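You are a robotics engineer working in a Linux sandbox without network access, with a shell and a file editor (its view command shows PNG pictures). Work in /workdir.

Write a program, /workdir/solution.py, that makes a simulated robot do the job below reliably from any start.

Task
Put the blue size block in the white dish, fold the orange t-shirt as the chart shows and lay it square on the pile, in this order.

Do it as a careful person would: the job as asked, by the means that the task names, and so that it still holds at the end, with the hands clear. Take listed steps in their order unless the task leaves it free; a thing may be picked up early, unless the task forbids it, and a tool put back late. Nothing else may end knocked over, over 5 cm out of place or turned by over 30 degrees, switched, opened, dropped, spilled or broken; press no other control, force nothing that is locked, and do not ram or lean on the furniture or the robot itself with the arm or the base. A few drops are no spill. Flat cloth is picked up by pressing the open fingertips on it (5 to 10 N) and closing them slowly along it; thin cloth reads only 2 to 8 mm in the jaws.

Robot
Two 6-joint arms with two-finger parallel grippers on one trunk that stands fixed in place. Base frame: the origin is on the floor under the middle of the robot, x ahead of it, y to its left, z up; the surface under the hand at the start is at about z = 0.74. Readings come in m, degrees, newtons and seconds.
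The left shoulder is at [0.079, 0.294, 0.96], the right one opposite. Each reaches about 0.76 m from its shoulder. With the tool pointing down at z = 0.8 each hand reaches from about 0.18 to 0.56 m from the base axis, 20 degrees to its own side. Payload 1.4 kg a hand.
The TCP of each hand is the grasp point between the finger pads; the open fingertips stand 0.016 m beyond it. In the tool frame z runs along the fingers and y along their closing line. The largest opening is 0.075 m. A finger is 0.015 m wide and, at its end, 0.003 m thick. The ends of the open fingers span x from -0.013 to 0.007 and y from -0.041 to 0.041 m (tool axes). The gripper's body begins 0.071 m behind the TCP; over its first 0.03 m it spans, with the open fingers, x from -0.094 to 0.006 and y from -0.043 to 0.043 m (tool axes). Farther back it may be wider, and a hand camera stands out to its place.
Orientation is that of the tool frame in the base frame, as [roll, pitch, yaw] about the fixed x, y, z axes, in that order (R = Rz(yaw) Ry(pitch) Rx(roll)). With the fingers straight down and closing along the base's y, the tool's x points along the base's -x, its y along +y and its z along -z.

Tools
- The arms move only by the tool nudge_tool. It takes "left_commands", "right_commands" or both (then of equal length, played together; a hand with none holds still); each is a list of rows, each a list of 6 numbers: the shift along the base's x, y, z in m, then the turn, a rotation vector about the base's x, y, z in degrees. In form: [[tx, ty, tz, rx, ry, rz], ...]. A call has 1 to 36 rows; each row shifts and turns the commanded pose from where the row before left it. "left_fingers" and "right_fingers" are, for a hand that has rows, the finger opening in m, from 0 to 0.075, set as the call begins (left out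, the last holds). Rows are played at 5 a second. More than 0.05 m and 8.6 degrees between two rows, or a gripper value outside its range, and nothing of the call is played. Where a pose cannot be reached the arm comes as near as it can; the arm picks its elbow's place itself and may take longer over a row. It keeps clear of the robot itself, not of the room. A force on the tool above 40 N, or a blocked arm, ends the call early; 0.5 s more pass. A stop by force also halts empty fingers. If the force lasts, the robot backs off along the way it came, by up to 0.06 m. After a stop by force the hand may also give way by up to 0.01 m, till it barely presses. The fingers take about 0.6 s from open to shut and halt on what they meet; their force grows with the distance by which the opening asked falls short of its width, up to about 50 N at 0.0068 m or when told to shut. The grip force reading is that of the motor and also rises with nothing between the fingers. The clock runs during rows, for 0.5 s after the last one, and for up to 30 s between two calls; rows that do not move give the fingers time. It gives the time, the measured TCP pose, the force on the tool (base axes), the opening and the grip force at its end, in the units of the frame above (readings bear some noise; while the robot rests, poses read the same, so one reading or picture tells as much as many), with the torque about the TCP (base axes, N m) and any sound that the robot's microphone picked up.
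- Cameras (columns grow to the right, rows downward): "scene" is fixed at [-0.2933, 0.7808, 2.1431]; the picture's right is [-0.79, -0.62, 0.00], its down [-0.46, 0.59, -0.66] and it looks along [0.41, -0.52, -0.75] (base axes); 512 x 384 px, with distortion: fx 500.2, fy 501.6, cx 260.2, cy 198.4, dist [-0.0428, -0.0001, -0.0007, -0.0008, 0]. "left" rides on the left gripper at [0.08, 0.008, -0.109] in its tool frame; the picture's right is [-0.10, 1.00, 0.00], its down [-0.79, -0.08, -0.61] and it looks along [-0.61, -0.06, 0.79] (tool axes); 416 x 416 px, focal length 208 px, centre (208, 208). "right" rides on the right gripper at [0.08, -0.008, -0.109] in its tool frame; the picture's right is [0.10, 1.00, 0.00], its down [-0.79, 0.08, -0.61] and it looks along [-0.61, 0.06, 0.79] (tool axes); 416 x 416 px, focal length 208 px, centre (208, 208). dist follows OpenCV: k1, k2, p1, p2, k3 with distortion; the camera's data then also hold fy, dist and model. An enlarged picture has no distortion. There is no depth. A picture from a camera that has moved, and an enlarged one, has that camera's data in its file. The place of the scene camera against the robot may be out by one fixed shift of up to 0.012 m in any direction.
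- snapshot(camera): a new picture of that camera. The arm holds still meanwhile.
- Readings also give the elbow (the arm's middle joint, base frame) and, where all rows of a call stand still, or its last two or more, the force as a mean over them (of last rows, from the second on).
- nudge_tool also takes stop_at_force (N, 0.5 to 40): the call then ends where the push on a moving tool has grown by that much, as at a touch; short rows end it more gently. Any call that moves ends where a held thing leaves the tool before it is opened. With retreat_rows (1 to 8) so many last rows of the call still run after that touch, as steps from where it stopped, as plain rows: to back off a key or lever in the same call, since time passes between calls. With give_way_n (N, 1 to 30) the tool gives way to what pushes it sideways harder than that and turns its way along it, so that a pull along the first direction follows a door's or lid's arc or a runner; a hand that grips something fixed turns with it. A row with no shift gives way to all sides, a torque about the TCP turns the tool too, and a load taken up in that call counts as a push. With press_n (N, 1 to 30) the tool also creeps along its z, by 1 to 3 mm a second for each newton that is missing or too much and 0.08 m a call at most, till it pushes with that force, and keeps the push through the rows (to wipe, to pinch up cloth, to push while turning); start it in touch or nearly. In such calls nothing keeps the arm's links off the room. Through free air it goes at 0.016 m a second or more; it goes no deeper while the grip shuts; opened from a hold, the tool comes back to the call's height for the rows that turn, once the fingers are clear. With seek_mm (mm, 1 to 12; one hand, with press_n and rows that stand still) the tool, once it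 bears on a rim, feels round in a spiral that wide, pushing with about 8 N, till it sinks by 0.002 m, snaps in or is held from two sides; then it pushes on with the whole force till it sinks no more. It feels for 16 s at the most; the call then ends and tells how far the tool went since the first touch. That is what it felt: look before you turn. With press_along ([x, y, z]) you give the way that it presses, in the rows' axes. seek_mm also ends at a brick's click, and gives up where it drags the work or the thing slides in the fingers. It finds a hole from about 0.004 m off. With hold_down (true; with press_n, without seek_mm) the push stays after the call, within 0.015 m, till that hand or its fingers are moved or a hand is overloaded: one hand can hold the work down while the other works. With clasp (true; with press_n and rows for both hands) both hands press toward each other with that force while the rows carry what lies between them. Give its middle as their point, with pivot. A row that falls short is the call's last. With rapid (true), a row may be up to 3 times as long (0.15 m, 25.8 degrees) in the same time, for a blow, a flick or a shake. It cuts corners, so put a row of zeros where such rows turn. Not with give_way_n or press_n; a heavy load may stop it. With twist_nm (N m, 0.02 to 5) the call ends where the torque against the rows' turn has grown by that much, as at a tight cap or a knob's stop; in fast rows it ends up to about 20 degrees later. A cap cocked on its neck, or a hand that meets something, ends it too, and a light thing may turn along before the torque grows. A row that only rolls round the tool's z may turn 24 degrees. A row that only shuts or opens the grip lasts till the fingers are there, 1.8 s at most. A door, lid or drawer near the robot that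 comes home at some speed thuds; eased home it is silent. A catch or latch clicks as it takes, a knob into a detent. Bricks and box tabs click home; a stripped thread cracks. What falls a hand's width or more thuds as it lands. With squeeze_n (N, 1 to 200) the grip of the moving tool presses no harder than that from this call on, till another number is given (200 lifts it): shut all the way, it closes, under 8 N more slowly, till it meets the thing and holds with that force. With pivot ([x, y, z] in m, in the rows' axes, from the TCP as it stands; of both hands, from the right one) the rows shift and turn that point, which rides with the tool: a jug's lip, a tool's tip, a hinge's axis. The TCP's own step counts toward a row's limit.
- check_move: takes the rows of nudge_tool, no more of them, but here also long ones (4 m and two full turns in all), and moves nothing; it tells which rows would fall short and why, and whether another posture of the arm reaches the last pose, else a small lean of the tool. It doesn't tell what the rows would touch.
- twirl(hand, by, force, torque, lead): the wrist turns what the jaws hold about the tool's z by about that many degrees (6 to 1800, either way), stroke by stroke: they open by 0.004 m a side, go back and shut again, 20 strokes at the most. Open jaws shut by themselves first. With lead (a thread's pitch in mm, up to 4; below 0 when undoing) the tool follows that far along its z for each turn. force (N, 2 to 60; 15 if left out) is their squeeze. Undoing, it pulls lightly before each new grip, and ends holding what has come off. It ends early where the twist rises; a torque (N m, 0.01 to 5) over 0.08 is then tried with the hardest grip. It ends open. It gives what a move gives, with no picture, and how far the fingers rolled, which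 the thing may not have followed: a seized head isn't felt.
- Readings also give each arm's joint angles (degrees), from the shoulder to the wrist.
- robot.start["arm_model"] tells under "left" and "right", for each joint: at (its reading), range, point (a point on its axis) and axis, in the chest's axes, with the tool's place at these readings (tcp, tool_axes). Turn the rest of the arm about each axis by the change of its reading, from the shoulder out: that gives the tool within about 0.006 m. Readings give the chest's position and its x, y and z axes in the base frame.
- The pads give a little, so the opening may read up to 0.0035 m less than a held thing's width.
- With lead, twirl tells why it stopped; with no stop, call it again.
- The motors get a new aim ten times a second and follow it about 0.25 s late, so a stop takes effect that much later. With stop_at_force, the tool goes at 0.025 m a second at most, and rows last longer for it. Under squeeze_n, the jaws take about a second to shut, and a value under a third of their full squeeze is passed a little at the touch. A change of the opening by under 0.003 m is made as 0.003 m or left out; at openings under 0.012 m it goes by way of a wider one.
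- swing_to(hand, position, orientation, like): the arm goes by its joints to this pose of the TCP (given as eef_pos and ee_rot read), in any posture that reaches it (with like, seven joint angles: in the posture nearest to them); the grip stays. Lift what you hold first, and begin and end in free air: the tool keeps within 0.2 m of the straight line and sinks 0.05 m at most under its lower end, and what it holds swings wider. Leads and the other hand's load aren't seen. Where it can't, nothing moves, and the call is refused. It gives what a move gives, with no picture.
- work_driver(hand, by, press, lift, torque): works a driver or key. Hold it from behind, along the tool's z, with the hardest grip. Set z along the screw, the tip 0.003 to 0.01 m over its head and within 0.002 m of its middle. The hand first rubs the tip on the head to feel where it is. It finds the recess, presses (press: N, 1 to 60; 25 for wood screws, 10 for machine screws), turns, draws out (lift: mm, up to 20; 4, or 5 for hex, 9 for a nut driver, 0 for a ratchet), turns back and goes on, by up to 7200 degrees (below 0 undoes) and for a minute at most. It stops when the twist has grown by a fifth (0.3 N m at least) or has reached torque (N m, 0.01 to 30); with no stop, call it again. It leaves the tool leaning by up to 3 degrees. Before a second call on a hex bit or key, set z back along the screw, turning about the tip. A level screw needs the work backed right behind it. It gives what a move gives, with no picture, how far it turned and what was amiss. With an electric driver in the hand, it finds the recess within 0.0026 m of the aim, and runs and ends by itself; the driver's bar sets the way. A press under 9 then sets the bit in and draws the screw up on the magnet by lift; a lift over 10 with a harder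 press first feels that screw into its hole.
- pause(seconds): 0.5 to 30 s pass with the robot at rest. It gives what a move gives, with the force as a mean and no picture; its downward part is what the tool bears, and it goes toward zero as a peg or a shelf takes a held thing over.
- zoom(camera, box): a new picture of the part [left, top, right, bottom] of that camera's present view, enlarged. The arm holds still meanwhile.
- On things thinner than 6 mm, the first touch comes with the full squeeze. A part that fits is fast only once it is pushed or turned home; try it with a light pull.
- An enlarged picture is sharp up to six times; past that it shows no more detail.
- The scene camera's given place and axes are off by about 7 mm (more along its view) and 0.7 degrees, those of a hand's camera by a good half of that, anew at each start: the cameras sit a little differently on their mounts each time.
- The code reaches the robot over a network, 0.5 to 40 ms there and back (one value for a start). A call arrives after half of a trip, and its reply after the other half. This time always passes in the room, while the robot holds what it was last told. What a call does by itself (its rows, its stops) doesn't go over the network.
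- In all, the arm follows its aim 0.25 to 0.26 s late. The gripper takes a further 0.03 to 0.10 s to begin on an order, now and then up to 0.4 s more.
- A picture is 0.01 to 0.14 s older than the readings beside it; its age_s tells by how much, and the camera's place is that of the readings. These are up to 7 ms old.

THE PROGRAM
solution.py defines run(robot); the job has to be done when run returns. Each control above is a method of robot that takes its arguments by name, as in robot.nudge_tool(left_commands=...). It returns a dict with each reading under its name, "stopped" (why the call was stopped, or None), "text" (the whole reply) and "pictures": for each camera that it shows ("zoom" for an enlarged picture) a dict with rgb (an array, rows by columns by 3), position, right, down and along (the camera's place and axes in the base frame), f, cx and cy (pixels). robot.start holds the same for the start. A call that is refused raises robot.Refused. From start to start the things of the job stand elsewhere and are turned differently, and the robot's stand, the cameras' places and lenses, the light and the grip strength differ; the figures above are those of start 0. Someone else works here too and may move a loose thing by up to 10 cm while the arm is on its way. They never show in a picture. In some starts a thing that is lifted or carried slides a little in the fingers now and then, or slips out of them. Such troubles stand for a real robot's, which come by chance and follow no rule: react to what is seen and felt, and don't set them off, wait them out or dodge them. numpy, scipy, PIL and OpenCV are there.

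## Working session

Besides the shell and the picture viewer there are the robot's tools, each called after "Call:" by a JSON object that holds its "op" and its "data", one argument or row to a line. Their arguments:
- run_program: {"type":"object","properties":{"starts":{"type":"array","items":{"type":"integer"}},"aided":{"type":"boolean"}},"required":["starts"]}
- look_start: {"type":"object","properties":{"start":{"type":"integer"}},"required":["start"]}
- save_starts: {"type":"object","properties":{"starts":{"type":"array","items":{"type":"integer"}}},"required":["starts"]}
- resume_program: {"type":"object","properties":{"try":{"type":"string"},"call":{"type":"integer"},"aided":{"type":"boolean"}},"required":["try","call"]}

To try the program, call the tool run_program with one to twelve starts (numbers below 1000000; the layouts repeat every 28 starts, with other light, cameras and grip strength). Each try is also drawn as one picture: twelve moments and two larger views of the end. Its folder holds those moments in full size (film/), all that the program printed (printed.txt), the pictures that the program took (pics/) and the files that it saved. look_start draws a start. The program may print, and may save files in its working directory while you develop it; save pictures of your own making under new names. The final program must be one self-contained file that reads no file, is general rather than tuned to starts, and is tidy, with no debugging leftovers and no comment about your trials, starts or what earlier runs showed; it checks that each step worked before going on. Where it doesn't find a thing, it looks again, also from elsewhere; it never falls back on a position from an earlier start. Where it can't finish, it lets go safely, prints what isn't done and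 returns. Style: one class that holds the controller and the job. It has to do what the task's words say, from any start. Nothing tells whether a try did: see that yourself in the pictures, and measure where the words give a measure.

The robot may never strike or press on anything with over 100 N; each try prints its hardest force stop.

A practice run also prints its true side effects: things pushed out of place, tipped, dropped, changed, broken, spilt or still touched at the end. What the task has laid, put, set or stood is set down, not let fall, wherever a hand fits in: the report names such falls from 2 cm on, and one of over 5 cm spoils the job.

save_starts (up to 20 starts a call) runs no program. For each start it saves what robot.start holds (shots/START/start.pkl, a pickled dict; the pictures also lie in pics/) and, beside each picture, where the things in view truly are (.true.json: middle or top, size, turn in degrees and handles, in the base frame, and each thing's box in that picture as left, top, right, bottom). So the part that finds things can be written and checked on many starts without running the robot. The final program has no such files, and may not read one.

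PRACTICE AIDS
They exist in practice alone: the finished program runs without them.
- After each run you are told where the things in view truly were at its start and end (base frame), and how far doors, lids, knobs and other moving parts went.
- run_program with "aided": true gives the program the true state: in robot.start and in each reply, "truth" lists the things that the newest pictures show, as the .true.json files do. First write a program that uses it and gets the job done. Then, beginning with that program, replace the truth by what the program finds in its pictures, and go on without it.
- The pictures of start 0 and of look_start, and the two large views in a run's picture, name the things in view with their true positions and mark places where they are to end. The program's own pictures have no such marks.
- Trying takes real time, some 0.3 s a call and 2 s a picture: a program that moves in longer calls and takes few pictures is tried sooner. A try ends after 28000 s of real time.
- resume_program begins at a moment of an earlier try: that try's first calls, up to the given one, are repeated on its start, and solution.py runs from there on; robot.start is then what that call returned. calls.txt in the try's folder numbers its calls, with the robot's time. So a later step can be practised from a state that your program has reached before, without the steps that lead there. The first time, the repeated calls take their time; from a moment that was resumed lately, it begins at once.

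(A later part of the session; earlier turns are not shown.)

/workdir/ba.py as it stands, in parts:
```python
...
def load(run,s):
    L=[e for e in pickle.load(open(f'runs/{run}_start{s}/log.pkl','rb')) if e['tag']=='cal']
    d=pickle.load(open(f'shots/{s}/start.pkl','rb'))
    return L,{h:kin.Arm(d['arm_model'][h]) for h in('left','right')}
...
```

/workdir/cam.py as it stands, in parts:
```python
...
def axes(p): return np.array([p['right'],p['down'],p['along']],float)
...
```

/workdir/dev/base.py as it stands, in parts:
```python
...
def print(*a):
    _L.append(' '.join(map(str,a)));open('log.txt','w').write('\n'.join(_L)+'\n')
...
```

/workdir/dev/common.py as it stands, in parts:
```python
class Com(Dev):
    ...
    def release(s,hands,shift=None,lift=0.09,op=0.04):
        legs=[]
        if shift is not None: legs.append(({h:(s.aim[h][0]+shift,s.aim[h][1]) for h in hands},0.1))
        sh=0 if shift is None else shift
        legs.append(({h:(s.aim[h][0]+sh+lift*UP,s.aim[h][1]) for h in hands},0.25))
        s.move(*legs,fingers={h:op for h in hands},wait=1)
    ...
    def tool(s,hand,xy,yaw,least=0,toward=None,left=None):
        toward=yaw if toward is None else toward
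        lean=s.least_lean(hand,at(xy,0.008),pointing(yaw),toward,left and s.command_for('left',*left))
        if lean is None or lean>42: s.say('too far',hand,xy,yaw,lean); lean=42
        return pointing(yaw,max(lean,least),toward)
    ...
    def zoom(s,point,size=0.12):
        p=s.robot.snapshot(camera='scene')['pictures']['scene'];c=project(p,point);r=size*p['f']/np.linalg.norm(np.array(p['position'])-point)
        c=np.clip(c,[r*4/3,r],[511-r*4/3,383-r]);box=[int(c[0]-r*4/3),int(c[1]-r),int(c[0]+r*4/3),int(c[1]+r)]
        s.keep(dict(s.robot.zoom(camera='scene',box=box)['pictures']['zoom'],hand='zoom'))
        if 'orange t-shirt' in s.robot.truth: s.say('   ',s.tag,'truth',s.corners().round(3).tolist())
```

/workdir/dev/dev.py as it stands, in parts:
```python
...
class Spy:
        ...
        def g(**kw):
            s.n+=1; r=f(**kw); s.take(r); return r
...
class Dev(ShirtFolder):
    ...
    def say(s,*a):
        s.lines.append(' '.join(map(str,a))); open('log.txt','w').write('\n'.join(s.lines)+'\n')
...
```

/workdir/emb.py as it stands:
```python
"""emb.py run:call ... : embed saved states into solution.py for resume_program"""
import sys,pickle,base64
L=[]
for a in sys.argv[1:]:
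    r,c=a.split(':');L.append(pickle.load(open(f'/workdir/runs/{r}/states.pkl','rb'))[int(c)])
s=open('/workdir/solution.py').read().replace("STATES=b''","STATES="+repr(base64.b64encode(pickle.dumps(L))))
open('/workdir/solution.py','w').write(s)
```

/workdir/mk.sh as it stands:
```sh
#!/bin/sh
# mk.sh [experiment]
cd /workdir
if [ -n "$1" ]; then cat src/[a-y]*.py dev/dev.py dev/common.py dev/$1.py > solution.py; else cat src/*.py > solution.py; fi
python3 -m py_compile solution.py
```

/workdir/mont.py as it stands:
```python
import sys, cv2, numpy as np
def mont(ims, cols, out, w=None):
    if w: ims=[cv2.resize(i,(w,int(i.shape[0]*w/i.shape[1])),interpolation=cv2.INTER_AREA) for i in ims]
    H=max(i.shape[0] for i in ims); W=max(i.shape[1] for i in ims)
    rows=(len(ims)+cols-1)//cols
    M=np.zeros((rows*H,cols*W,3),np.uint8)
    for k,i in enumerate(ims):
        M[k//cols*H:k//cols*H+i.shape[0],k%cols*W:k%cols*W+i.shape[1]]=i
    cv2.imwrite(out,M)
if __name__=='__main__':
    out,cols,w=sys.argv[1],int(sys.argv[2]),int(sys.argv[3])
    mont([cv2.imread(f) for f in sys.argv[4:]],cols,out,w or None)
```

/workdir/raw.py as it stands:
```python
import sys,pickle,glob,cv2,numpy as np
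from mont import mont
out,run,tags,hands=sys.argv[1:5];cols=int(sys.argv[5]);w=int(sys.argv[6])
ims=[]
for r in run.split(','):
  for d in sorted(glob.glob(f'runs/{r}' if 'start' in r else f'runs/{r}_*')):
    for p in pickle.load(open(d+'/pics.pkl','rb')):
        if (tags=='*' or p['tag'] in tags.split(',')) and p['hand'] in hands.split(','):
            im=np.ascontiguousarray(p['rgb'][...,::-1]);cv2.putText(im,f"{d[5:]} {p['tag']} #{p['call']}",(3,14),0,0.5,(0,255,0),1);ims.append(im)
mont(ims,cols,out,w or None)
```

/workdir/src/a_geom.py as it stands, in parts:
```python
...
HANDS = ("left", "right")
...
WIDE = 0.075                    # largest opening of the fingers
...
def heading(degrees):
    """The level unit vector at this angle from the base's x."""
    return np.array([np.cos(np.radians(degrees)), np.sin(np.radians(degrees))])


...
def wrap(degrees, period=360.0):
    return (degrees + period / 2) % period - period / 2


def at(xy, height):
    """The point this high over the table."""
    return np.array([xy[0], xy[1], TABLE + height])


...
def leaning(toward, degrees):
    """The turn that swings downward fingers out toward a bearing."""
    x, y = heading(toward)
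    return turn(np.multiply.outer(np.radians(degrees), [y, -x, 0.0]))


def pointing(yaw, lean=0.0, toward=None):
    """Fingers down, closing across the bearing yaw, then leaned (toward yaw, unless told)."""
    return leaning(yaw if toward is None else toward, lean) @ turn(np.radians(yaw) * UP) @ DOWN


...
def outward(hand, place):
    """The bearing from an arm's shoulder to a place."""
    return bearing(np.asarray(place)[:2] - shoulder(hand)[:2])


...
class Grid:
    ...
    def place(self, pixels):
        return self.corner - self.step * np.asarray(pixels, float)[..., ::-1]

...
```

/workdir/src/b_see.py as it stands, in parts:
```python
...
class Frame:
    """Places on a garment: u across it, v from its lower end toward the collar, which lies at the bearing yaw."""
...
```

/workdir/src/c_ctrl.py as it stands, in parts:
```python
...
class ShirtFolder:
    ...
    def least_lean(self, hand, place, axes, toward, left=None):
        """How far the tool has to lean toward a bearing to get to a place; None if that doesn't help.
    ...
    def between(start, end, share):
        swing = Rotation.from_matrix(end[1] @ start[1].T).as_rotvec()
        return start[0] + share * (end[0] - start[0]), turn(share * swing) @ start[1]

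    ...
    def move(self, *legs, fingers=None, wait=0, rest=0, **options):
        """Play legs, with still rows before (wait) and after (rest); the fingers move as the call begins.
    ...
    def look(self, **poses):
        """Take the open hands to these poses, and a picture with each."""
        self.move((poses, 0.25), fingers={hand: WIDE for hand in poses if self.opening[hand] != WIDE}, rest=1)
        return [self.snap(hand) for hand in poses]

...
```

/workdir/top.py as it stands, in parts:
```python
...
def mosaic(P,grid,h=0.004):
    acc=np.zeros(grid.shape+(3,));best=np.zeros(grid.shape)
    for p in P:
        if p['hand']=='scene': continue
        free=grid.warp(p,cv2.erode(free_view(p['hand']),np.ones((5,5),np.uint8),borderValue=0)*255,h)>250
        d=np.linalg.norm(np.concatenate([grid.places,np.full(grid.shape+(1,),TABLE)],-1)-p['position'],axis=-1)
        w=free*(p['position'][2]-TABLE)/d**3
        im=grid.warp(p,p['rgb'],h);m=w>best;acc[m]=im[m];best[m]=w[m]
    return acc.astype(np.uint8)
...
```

```bash
cd /workdir && cat >> dev/common.py <<'EOF'
    def block(s):
        T=s.robot.truth;b=T['blue size block'];d=T['white dish'];B=np.array(b['centre'][:2]);D=np.array(d['centre'][:2])
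        o=outward('right',D);ax=o+(d['yaw']-o)%180
        for yaw in np.linspace(ax,o,10):
            lean=s.least_lean('right',at(D,0.01),pointing(yaw),yaw)
            if lean is not None and lean<=30: break
        lean+=3;gy=outward('right',B)+wrap(b['yaw']-outward('right',B),180);s.say('block',yaw,lean,gy)
        G=pointing(gy,lean);E=pointing(yaw,lean)
        s.move(({'right':(at(B,0.13),G)},0.25),({'right':(at(B,0.063),G)},0.1),fingers={'right':WIDE},rest=1)
        s.move(fingers={'right':0.0},rest=3)
        s.move(({'right':(at(B,0.11),G)},0.15),({'right':(at(D,0.09),E)},0.2),({'right':(at(D,0.04),E)},0.15),({'right':(at(D,0.022),E)},0.03),rest=1)
        s.move(({'right':(at(D,0.12),E)},0.15),fingers={'right':0.05},wait=2)
EOF
cat > dev/e12.py <<'EOF'
class Exp(Com):
    def transfer(s,F):
        b0=F.yaw-90
        G={'left':np.array([0.080,0.195]),'right':np.array([-0.090,0.180])};P={h:F.place(g) for h,g in G.items()}
        R={'left':leaning(-100,15)@pointing(b0-45),'right':s.tool('right',P['right'],b0+80,30,toward=55)}
        op=0.06
        s.move(({h:(at(P[h]-[0,0.05*(h=="right")],0.1),R[h]) for h in HANDS},0.25),fingers={h:op for h in HANDS})
        def lv(z): return {h:(at(P[h],z),R[h]) for h in HANDS}
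        s.move((lv(0.08),0.25),(lv(0.04),0.15),(lv(0.010),0.03))
        s.move(fingers={h:0.0 for h in HANDS},rest=3)
        t=s.robot.truth['pile'];a=t['yaw']+90;T=Frame(np.array(t['centre'][:2])-0.122*heading(a),a)
        def up(f,z,lean): return {h:(at(F.place(g*[1.03,1]-[0,f*0.19]),z),leaning(45,lean*(h=='right'))@R[h]) for h,g in G.items()}
        s.tag='lift';s.move((up(0.15,0.09,12),0.15),(up(0.5,0.17,20),0.15),(up(1,0.22,22),0.15),(up(1,0.28,22),0.15),rest=1);s.zoom(at(F.origin,0.15),0.2)
        R2={h:s.aim[h][1] for h in HANDS}
        end={'left':leaning(a-90,12)@pointing(min(a+30,40)),'right':leaning(a+90,15)@pointing(min(a+115,95))}
        def on(v,z,fw=0): return {h:(at(T.place([-1.03*g[0],v+g[1]-0.19]),z),leaning(a,fw)@end[h]) for h,g in G.items()}
        c0=F.origin;c1=T.place([0,0.0]);legs=[]
        for f in(0.25,0.5,0.75,1):
            b=b0+f*(a+90-b0);c=c0+f*(c1-c0)
            legs.append(({h:(at(c+1.03*g[0]*heading(b),0.28),s.between((c,R2[h]),(c,end[h]),f)[1]) for h,g in G.items()},0.15))
        s.tag='turn';s.move(*legs,rest=2);s.zoom(at(c1,0.15),0.2)
        s.tag='lay';s.move((on(0.0,0.24),0.1),(on(0.05,0.195,5),0.12),(on(0.11,0.14,20),0.12),(on(0.16,0.09,35),0.12),(on(0.18,0.07,40),0.08));s.zoom(at(T.place([0,0.12]),0.06),0.17)
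        s.release(HANDS,shift=np.r_[0.03*T.axes[1],0],op=0.04)
        s.tag='done';c=T.place([0,0.12])
        s.look(right=(at(c+[-0.03,-0.03],0.30),pointing(10)),left=(at((0.3,0.3),0.3),pointing(0)));s.zoom(at(c,0.05),0.15)
    def go(s):
        s.block();s.move(({'right':(at((0.25,-0.28),0.26),pointing(30))},0.25));s.say('CACHE',s.robot.n)
        s.transfer(Frame([0.422,-0.014],91.27))
EOF
./mk.sh e12 && python3 emb.py 019_start2:107
```

```text
(no output)
```

Call:
{"op": "resume_program", "data": {
  "try": "019_start2",
  "call": 107,
  "aided": true
}}

```text
start 2: the program ran to its end; ended at 191 s after 23 calls; force stops 0; side effects: none; picture: runs/021_start2/film.png
truly, at the start (base frame, m): blue size block middle [0.42, -0.168, 0.791], turned -93.0 degrees; white dish top [0.694, -0.183, 0.744], turned -83.0 degrees; orange t-shirt middle [0.589, 0.2, 0.762], its own corners (two of the hem, then the upper outer ends) [[0.545, 0.216, 0.746], [0.565, 0.216, 0.741], [0.603, 0.121, 0.741], [0.555, 0.345, 0.743]], the middle of its top edge [0.678, 0.215, 0.742], 21% lying open; folded orange t-shirt middle [0.454, -0.176, 0.771], turned -97.0 degrees; folded orange t-shirt middle [0.463, -0.18, 0.75], turned -100.0 degrees; white dish middle [0.694, -0.183, 0.751], turned -83.0 degrees
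truly, at the end (base frame, m): blue size block middle [0.69, -0.183, 0.754], turned -171.0 degrees; white dish top [0.694, -0.183, 0.744], turned -83.0 degrees; orange t-shirt middle [0.489, -0.2, 0.794], its own corners (two of the hem, then the upper outer ends) [[0.628, -0.159, 0.752], [0.586, -0.23, 0.78], [0.509, -0.254, 0.793], [0.518, -0.212, 0.789]], the middle of its top edge [0.481, -0.183, 0.806], 25% lying open; folded orange t-shirt middle [0.454, -0.176, 0.771], turned -97.0 degrees; folded orange t-shirt middle [0.463, -0.18, 0.75], turned -100.0 degrees; white dish middle [0.694, -0.183, 0.751], turned -83.0 degrees
```

```bash
cd /workdir && cut -c1-200 runs/021_start2/log.txt; python3 raw.py v/a.png 021 '*' zoom,right 3 480
```

```text
block 10.455875504478026 44.0 87.0
#108 t156.5 rt4 packet | l [0.324 0.285 1.048] e[ 4 -1 -2] gap75.1 g0 | r [ 0.421 -0.166  0.804] e[1 1 1] gap75.1 g0 
#109 t158.2 rt8 packet | l [0.324 0.285 1.048] e[ 4 -1 -2] gap75.1 g0 | r [ 0.42  -0.166  0.804] e[0 1 0] gap33.1 g53 
#110 t162.6 rt18 packet | l [0.324 0.285 1.048] e[ 4 -1 -2] gap75.1 g0 | r [ 0.693 -0.182  0.765] e[-1  1  3] gap33.1 g53 
#111 t164.6 rt21 packet | l [0.324 0.285 1.048] e[ 4 -1 -2] gap75.1 g0 | r [ 0.692 -0.182  0.853] e[-2  1 -7] gap49.9 g0 
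#112 t167.3 rt25 packet | l [0.324 0.285 1.048] e[ 4 -1 -2] gap75.1 g0 | r [ 0.25  -0.277  0.999] e[ 0  3 -1] gap49.9 g0 
CACHE 112
#113 t169.7 rt29 packet | l [0.499 0.184 0.839] e[ 2  2 -1] gap60.0 g0 | r [0.325 0.116 0.841] e[-3  2  1] gap60.0 g0 
#114 t172.2 rt62 packet | l [0.501 0.184 0.761] e[ 4  1 11] gap60.0 g0 | r [0.328 0.168 0.766] e[-1  3 17] gap60.0 g0 
#115 t174.3 rt89 packet | l [0.496 0.179 0.762] e[-2 -3 12] gap7.8 g32 | r [0.334 0.174 0.766] e[ 6  9 16] gap4.1 g53 
#116 t177.8 rt119 lift | l [ 0.495 -0.006  1.011] e[ -9   1 -10] gap7.5 g32 | r [ 0.33  -0.026  1.017] e[ 0  0 -3] gap4.1 g53 
    lift truth [[0.468, 0.023, 0.984], [0.372, 0.035, 0.982], [0.368, -0.033, 0.988], [0.41, -0.045, 0.988], [0.431, 0.032, 0.964]]
#119 t181.7 rt164 turn | l [ 0.347 -0.083  1.02 ] e[ 4 -4  0] gap7.5 g31 | r [ 0.321 -0.246  1.019] e[ 0  7 -1] gap3.8 g52 
    turn truth [[0.302, -0.106, 1.02], [0.285, -0.187, 0.983], [0.34, -0.232, 0.984], [0.359, -0.19, 0.98], [0.281, -0.146, 0.99]]
#122 t185.6 rt206 lay | l [ 0.522 -0.112  0.82 ] e[ -4 -10  10] gap7.5 g31 | r [ 0.491 -0.267  0.815] e[1 7 5] gap3.8 g52 
    lay truth [[0.485, -0.131, 0.811], [0.474, -0.206, 0.808], [0.507, -0.253, 0.788], [0.518, -0.212, 0.787], [0.469, -0.169, 0.82]]
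#125 t187.4 rt231 lay | l [ 0.555 -0.105  0.896] e[-1  0 -4] gap40.3 g0 | r [ 0.519 -0.272  0.898] e[-1  5 -3] gap40.0 g0 
#126 t190.7 rt251 done | l [0.303 0.3   1.04 ] e[3 0 0] gap75.1 g0 | r [ 0.422 -0.204  1.037] e[ 0  2 -2] gap74.8 g0 
    done truth [[0.628, -0.159, 0.752], [0.586, -0.23, 0.78], [0.509, -0.254, 0.793], [0.518, -0.212, 0.789], [0.481, -0.183, 0.806]]
```

View /workdir/v/a.png

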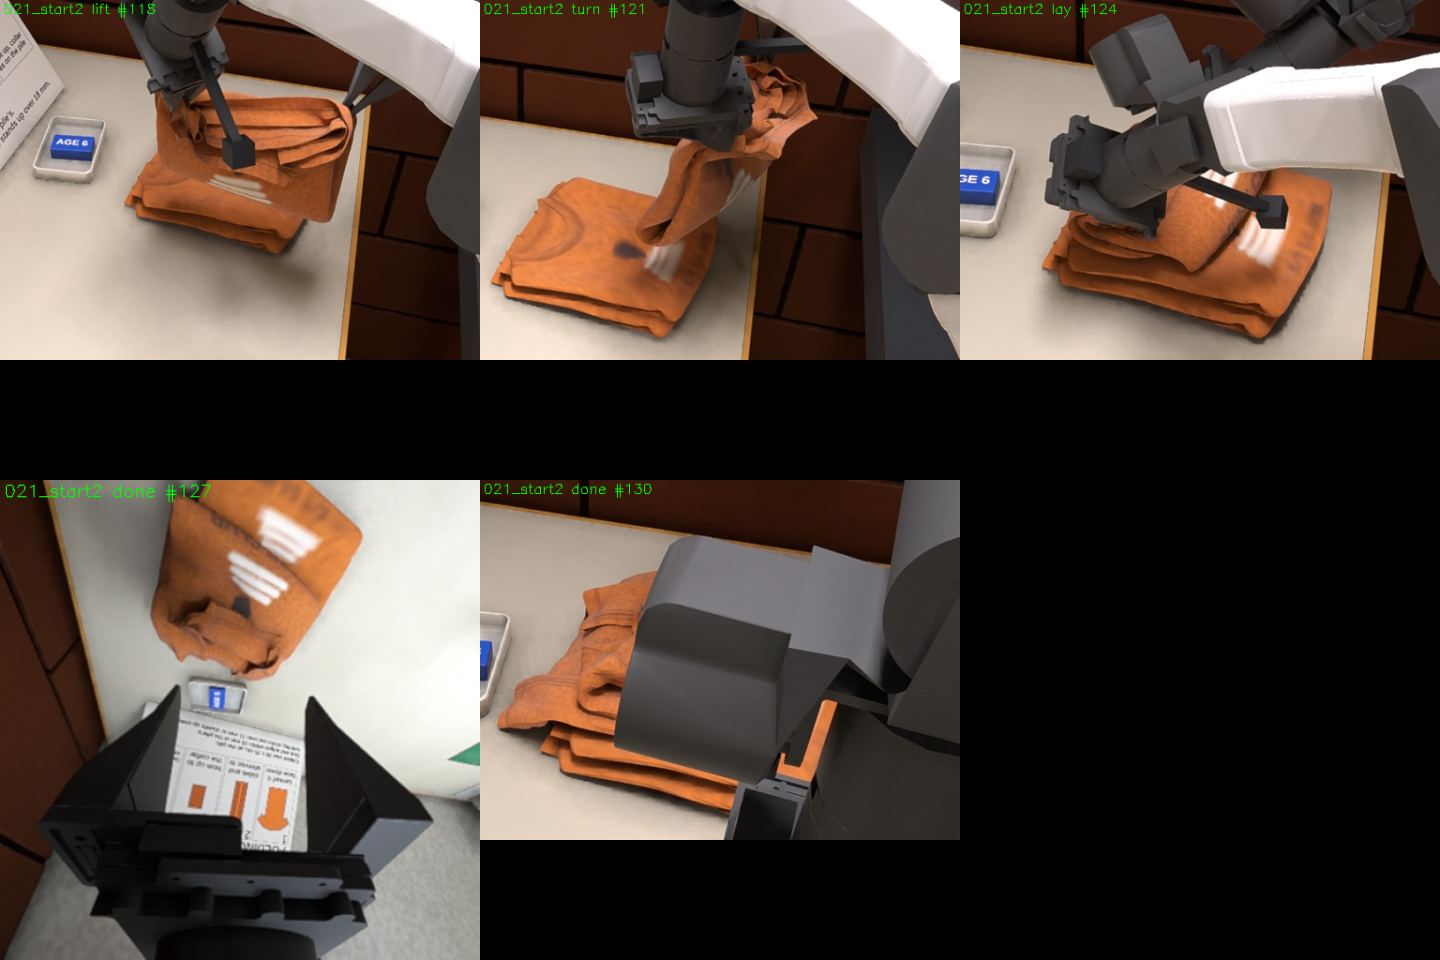

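```bash
cd /workdir && cut -c1-200 runs/015_start2/log.txt | tail -22; python3 - <<'EOF'
import pickle
for p in pickle.load(open('/workdir/runs/015_start2/pics.pkl','rb')): print(p['tag'],p['hand'],p['call'],end='; ')
EOF
python3 raw.py v/a.png 015 'lift,turn,lay,done' scene,right,left 3 480
```

```text
#99 t142.6 rt25 half | l [0.498 0.22  0.786] e[-2  0  2] gap3.8 g53 | r [0.33  0.214 0.787] e[1 0 2] gap4.1 g53 
#100 t144.6 rt41 half | l [0.5   0.241 0.871] e[-1  1 -4] gap39.7 g0 | r [0.327 0.236 0.868] e[-1  2 -6] gap40.0 g0 
#101 t147.6 rt48 packet | l [0.233 0.104 1.05 ] e[2 0 0] gap74.8 g0 | r [ 0.246 -0.279  0.997] e[-4  0 -3] gap75.1 g0 
#104 t149.2 rt52 packet | l [0.421 0.145 1.041] e[1 0 1] gap74.8 g0 | r [ 0.246 -0.279  0.998] e[-4  1 -3] gap75.1 g0 
#106 t150.8 rt54 packet | l [0.325 0.283 1.049] e[ 5 -3 -1] gap74.8 g0 | r [ 0.246 -0.279  0.998] e[-4  1 -3] gap75.1 g0 
    packet truth [[0.482, 0.26, 0.787], [0.389, 0.241, 0.786], [0.356, 0.198, 0.749], [0.397, 0.206, 0.759], [0.407, 0.278, 0.742]] 0.26
band [0.415 0.046] 88.85485549691398 0.21211752377588255 0.24127109012300854
#109 t153.5 rt58 fold | l [0.502 0.058 0.861] e[1 1 1] gap39.7 g0 | r [ 0.324 -0.001  0.857] e[-4 -1 -2] gap40.0 g0 
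playable True
#111 t155.9 rt69 fold | l [0.503 0.055 0.757] e[2 0 5] gap39.7 g0 | r [0.331 0.069 0.764] e[ 2  9 11] gap40.0 g0 
#112 t157.4 rt83 fold | l [0.501 0.055 0.755] e[ 0 -2  4] gap3.5 g53 | r [0.333 0.07  0.765] e[ 4 10  9] gap5.8 g37 
#113 t160.6 rt109 lift | l [ 0.499 -0.001  1.052] e[-2  1 -8] gap3.5 g53 | r [0.328 0.002 1.053] e[-1  0 -7] gap5.8 g37 
    lift truth [[0.521, 0.042, 0.845], [0.347, 0.055, 0.858], [0.352, 0.029, 0.923], [0.444, 0.029, 0.87], [0.405, 0.021, 0.828]] 0.1
#115 t164.6 rt145 turn | l [ 0.602 -0.105  1.055] e[ 1  3 -4] gap3.2 g53 | r [ 0.574 -0.27   1.06 ] e[-7  7  1] gap5.5 g36 
    turn truth [[0.581, -0.094, 0.833], [0.545, -0.269, 0.837], [0.57, -0.247, 0.903], [0.556, -0.141, 0.869], [0.59, -0.204, 0.825]] 0.11
#117 t168.9 rt188 lay | l [ 0.364 -0.082  0.815] e[ 9 -5  5] gap3.2 g53 | r [ 0.349 -0.244  0.813] e[14  4  3] gap5.5 g36 
    lay truth [[0.502, -0.052, 0.742], [0.504, -0.273, 0.785], [0.476, -0.241, 0.801], [0.488, -0.131, 0.791], [0.545, -0.176, 0.783]] 0.28
#119 t170.4 rt202 lay | l [ 0.358 -0.077  0.899] e[ 3  0 -1] gap40.0 g0 | r [ 0.33  -0.248  0.896] e[-4  0 -4] gap39.7 g0 
#120 t173.4 rt208 done | l [0.304 0.3   1.04 ] e[4 0 0] gap75.1 g0 | r [ 0.391 -0.204  1.035] e[-2  1 -4] gap74.5 g0 
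    done truth [[0.502, -0.052, 0.742], [0.505, -0.273, 0.785], [0.477, -0.241, 0.801], [0.488, -0.13, 0.79], [0.541, -0.17, 0.783]] 0.3
packet left 102; packet right 103; packet left 105; packet left 107; packet scene 108; lift scene 114; turn scene 116; lay scene 118; done right 121; done left 122; done scene 123; 
```

View /workdir/v/a.png

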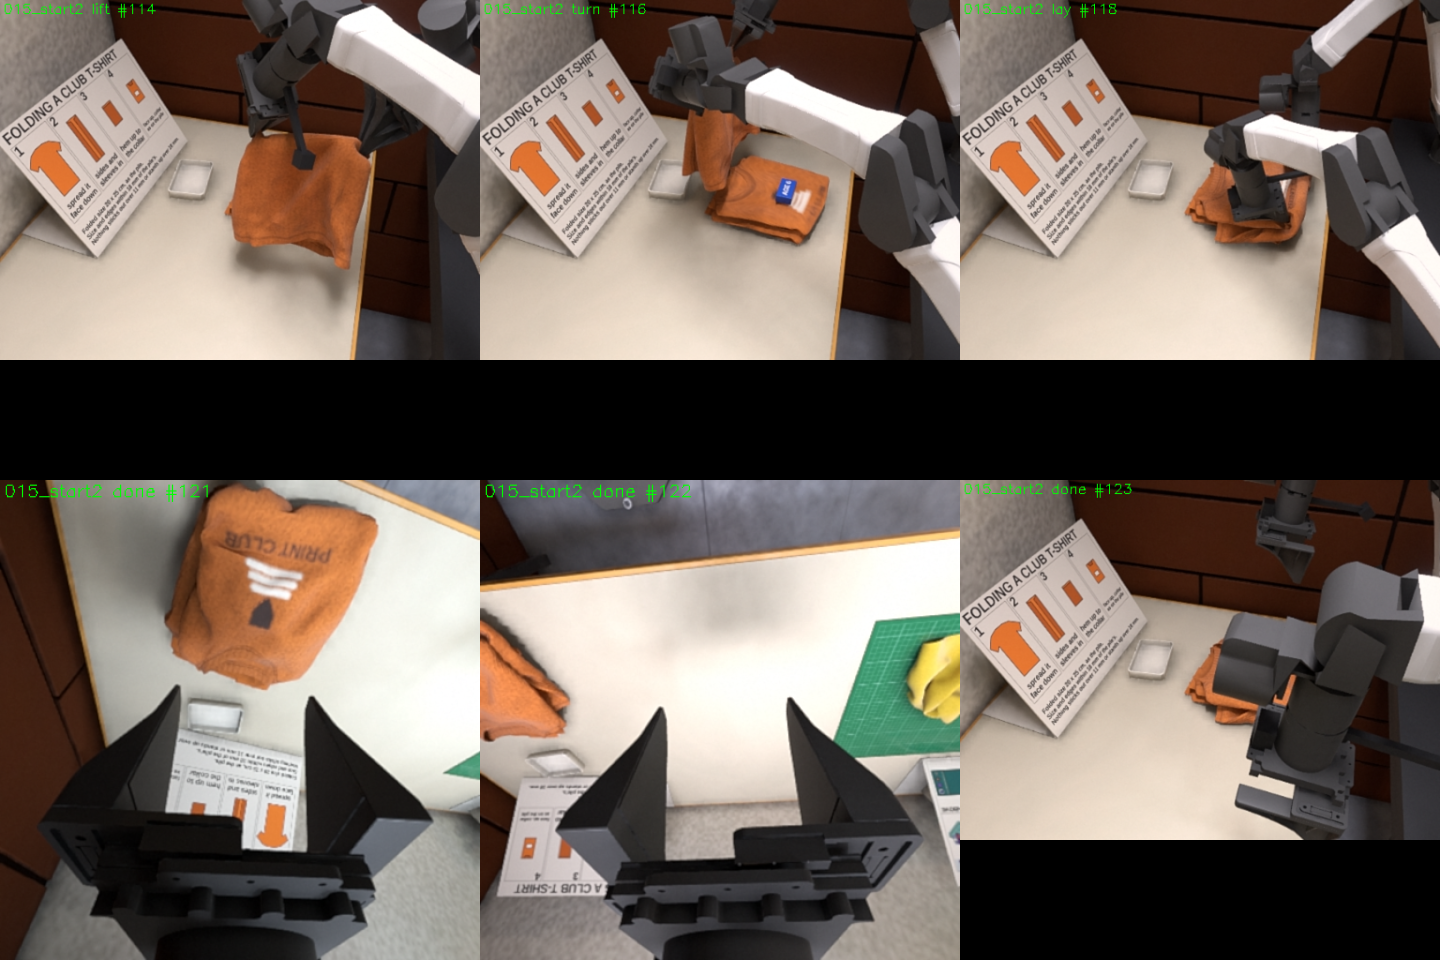

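```bash
cd /workdir
sed -i "s/if p\['hand'\]=='scene': continue/if p['hand'] in('scene','zoom'): continue/" top.py
python3 top.py v/a.png 008 laid,flat 4 0.0022; cat dev/e10.py | tail -12
```

```text
        s.tag='done';c=T.place([0,0.12])
        s.look(right=(at(c+[-0.03,-0.03],0.30),pointing(10)),left=(at((0.3,0.3),0.3),pointing(0)));s.scene()
    def go(s):
        s.tag='flat';P=s.view(s.xs+0.24,s.ye+0.26);g,m=s.mask(P);o=g.outline(m)[::2]
        F=fit_pattern(o,Frame(o.mean(0)-[0,0.26],90));s.say('frame',F.origin,F.yaw)
        s.tag='near';F=s.near(F,g.places[m])
        s.tag='one';g,m=s.mask(s.view(0.44,s.ye+0.28))
        s.tag='far';s.far(F,g.places[m])
        s.tag='strip';F,W,L=s.band(F.yaw)
        s.tag='hem';s.half(F,L)
        s.tag='packet';F,W,L=s.band(F.yaw,y=s.ye+0.2)
        s.tag='fold';s.transfer(F)
```

View /workdir/v/a.png

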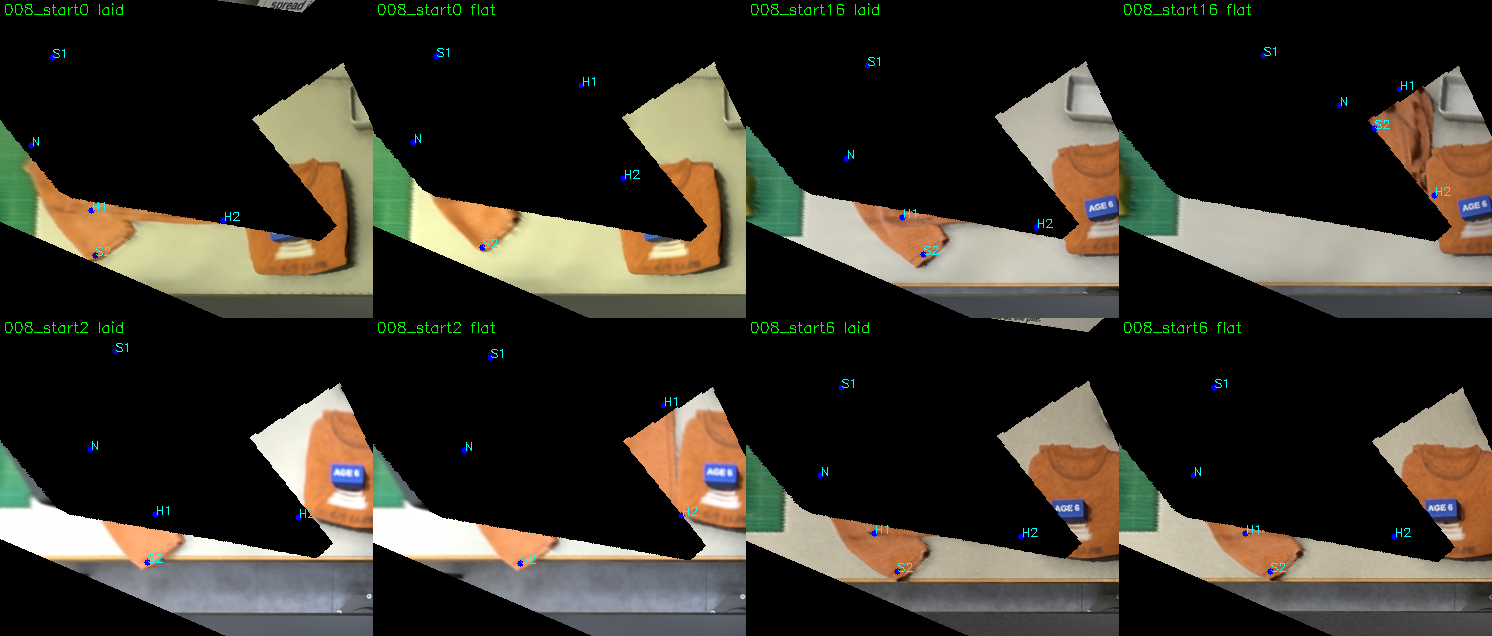

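```bash
cd /workdir && python3 zoomtop.py v/a.png 3 0.0013 -0.3,0.3,-0.31,0.31 013:flat,one,strip 010:flat 012:laid 2>&1 | tail -3; cut -c1-220 runs/013_start2/log.txt | head -30
```

```text
#58 t91.7 rt3 flat | l [0.311 0.167 1.053] e[1 3 3] gap75.1 g0 | r [ 0.251 -0.277  1.   ] e[1 2 0] gap74.8 g0 
#61 t93.5 rt6 flat | l [0.501 0.206 1.043] e[1 0 4] gap75.1 g0 | r [ 0.251 -0.277  1.   ] e[1 2 0] gap74.8 g0 
#63 t95.1 rt8 flat | l [0.401 0.345 1.05 ] e[1 0 1] gap75.1 g0 | r [ 0.251 -0.278  1.   ] e[1 2 0] gap74.8 g0 
    flat truth [[0.608, -0.019, 0.755], [0.367, -0.058, 0.752], [0.26, 0.296, 0.736], [0.715, 0.362, 0.755], [0.51, 0.42, 0.742]] 0.89
frame [ 0.531 -0.043] 94.3478608553722
points {'right': array([0.159, 0.026]), 'left': array([0.196, 0.386])}
#66 t100.0 rt27 near | l [0.307 0.328 0.758] e[1 0 8] gap35.1 g0 | r [ 0.371 -0.027  0.758] e[1 2 8] gap34.8 g0 
#67 t101.2 rt46 near | l [0.31  0.329 0.758] e[4 2 7] gap2.9 g15 | r [ 0.372 -0.026  0.758] e[2 2 7] gap2.6 g54 
#68 t103.0 rt63 near | l [0.226 0.391 0.77 ] e[ 3 -2  0] gap2.9 g14 | r [0.25  0.033 0.771] e[2 2 1] gap2.6 g53 
    near truth [[0.477, 0.013, 0.754], [0.248, 0.009, 0.767], [0.199, 0.374, 0.716], [0.623, 0.384, 0.755], [0.421, 0.456, 0.742]] 0.86
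#70 t105.8 rt82 near | l [0.409 0.388 0.77 ] e[-2  2  0] gap2.6 g13 | r [0.357 0.029 0.772] e[-4  2  2] gap2.6 g53 
#71 t107.6 rt92 near | l [0.442 0.387 0.858] e[ 2  2 -2] gap39.7 g0 | r [0.387 0.029 0.858] e[-3  2 -2] gap39.7 g0 
#72 t111.0 rt101 one | l [0.252 0.184 1.051] e[2 0 1] gap74.8 g0 | r [ 0.25  -0.278  0.999] e[-1  2  0] gap74.8 g0 
#75 t112.6 rt105 one | l [0.438 0.222 1.04 ] e[-2 -4  0] gap74.8 g0 | r [ 0.25  -0.278  0.999] e[0 2 0] gap74.8 g0 
#77 t114.2 rt107 one | l [0.343 0.366 1.05 ] e[3 0 0] gap74.8 g0 | r [ 0.25  -0.278  0.999] e[0 2 0] gap74.8 g0 
    one truth [[0.478, 0.013, 0.753], [0.386, 0.0, 0.755], [0.371, 0.385, 0.754], [0.623, 0.384, 0.755], [0.424, 0.458, 0.742]] 0.66
points {'right': array([0.097, 0.01 ]), 'left': array([0.206, 0.378])}
#80 t118.2 rt122 far | l [0.627 0.372 0.759] e[3 1 9] gap34.8 g0 | r [0.506 0.01  0.76 ] e[ 3  3 10] gap34.5 g0 
#81 t119.4 rt143 far | l [0.63  0.371 0.758] e[6 0 7] gap2.6 g53 | r [0.506 0.011 0.761] e[3 5 8] gap3.2 g53 
#82 t122.2 rt202 far | l [0.422 0.378 0.775] e[6 0 5] gap2.6 g53 | r [0.509 0.01  0.77 ] e[-3  4  0] gap3.2 g53 
#83 t124.5 rt214 far | l [0.386 0.379 0.859] e[ 0  0 -1] gap40.6 g0 | r [0.48  0.008 0.857] e[-2  1 -3] gap40.3 g0 
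#84 t127.0 rt216 strip | l [0.232 0.156 1.049] e[ 2  2 -1] gap75.1 g0 | r [ 0.249 -0.275  0.999] e[-1  5  0] gap75.1 g0 
#87 t128.7 rt218 strip | l [0.419 0.197 1.043] e[-1  1  3] gap75.1 g0 | r [ 0.25  -0.275  0.999] e[-1  5 -1] gap75.1 g0 
#89 t130.3 rt220 strip | l [0.322 0.336 1.051] e[2 0 1] gap75.1 g0 | r [ 0.249 -0.275  0.999] e[-1  5 -1] gap75.1 g0 
    strip truth [[0.485, 0.003, 0.749], [0.395, -0.003, 0.755], [0.357, 0.381, 0.752], [0.393, 0.379, 0.773], [0.406, 0.461, 0.742]] 0.52
band [ 0.423 -0.01 ] 91.9701958608758 0.1972639244170772 0.4799816845568284
#92 t132.9 rt223 hem | l [0.51  0.081 0.87 ] e[1 3 1] gap40.0 g0 | r [ 0.334 -0.065  0.873] e[-3  2  3] gap40.0 g0 
playable True
#94 t135.4 rt235 hem | l [0.511 0.007 0.759] e[ 2 -2  7] gap40.0 g0 | r [0.339 0.011 0.761] e[2 7 9] gap40.0 g0 
#95 t136.7 rt247 hem | l [0.51  0.008 0.759] e[ 1 -1  7] gap4.6 g22 | r [0.342 0.012 0.762] e[5 9 9] gap4.9 g21 
```

View /workdir/v/a.png

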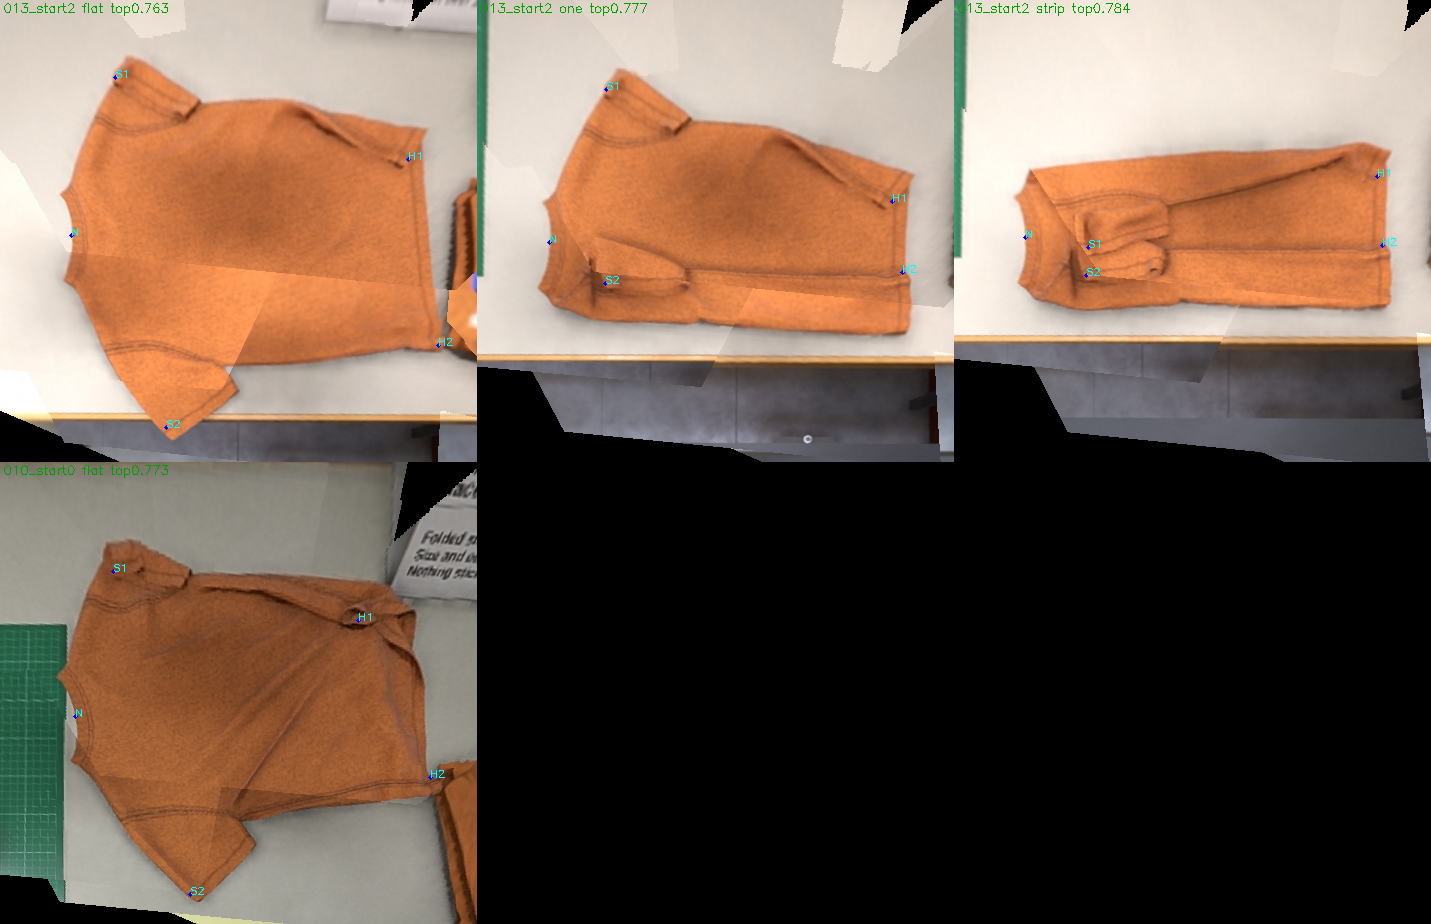

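```bash
cd /workdir && python3 - <<'EOF'
import pickle,glob,collections
for d in sorted(glob.glob('runs/0*')):
    try: A=pickle.load(open(d+'/pics.pkl','rb'))
    except Exception as e: continue
    print(d[5:],dict(collections.Counter(p.get('tag') for p in A if p.get('hand') not in('scene','zoom'))))
EOF
```

```text
006_start0 {'survey': 16, 'tip': 1, 'laid': 3, 'flung': 3}
006_start10 {'survey': 16, 'tip': 1, 'laid': 3, 'flung': 3}
006_start15 {'survey': 16, 'tip': 1, 'laid': 3, 'flung': 3}
006_start16 {'survey': 16, 'tip': 1, 'laid': 3, 'flung': 3}
006_start2 {'survey': 16, 'tip': 1, 'laid': 3, 'flung': 3}
006_start4 {'survey': 16, 'tip': 1, 'laid': 3, 'flung': 3}
006_start6 {'survey': 16, 'tip': 1, 'laid': 3, 'flung': 3}
006_start9 {'survey': 16, 'tip': 1, 'laid': 3, 'flung': 3}
007_start4 {}
008_start0 {'survey': 16, 'tip': 1, 'laid': 3, 'lift': 1, 'flat': 3}
008_start16 {'survey': 16, 'tip': 1, 'laid': 3, 'lift': 1, 'flat': 3}
008_start2 {'survey': 16, 'tip': 1, 'laid': 3, 'lift': 1, 'flat': 3}
008_start6 {'survey': 16, 'tip': 1, 'laid': 3, 'lift': 1, 'flat': 3}
009_start2 {'flat': 4}
010_start0 {'flat': 4}
011_start2 {'flat': 4, 'one': 4, 'strip': 4, 'halfup': 2, 'packet': 4}
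012_start0 {}
012_start4 {}
012_start6 {}
013_start2 {'flat': 4, 'one': 4, 'strip': 4, 'halfup': 1, 'packet': 4, 'done': 2}
014_start0 {}
014_start2 {}
014_start4 {}
014_start6 {}
015_start2 {'packet': 4, 'done': 2}
016_start2 {'halfup': 1, 'packet': 4, 'done': 2}
017_start2 {'halfup': 1, 'packet': 4, 'done': 2}
018_start0 {}
018_start4 {}
019_start2 {'halfup': 1, 'packet': 4, 'done': 2}
020_start2 {}
021_start2 {'done': 2}
```

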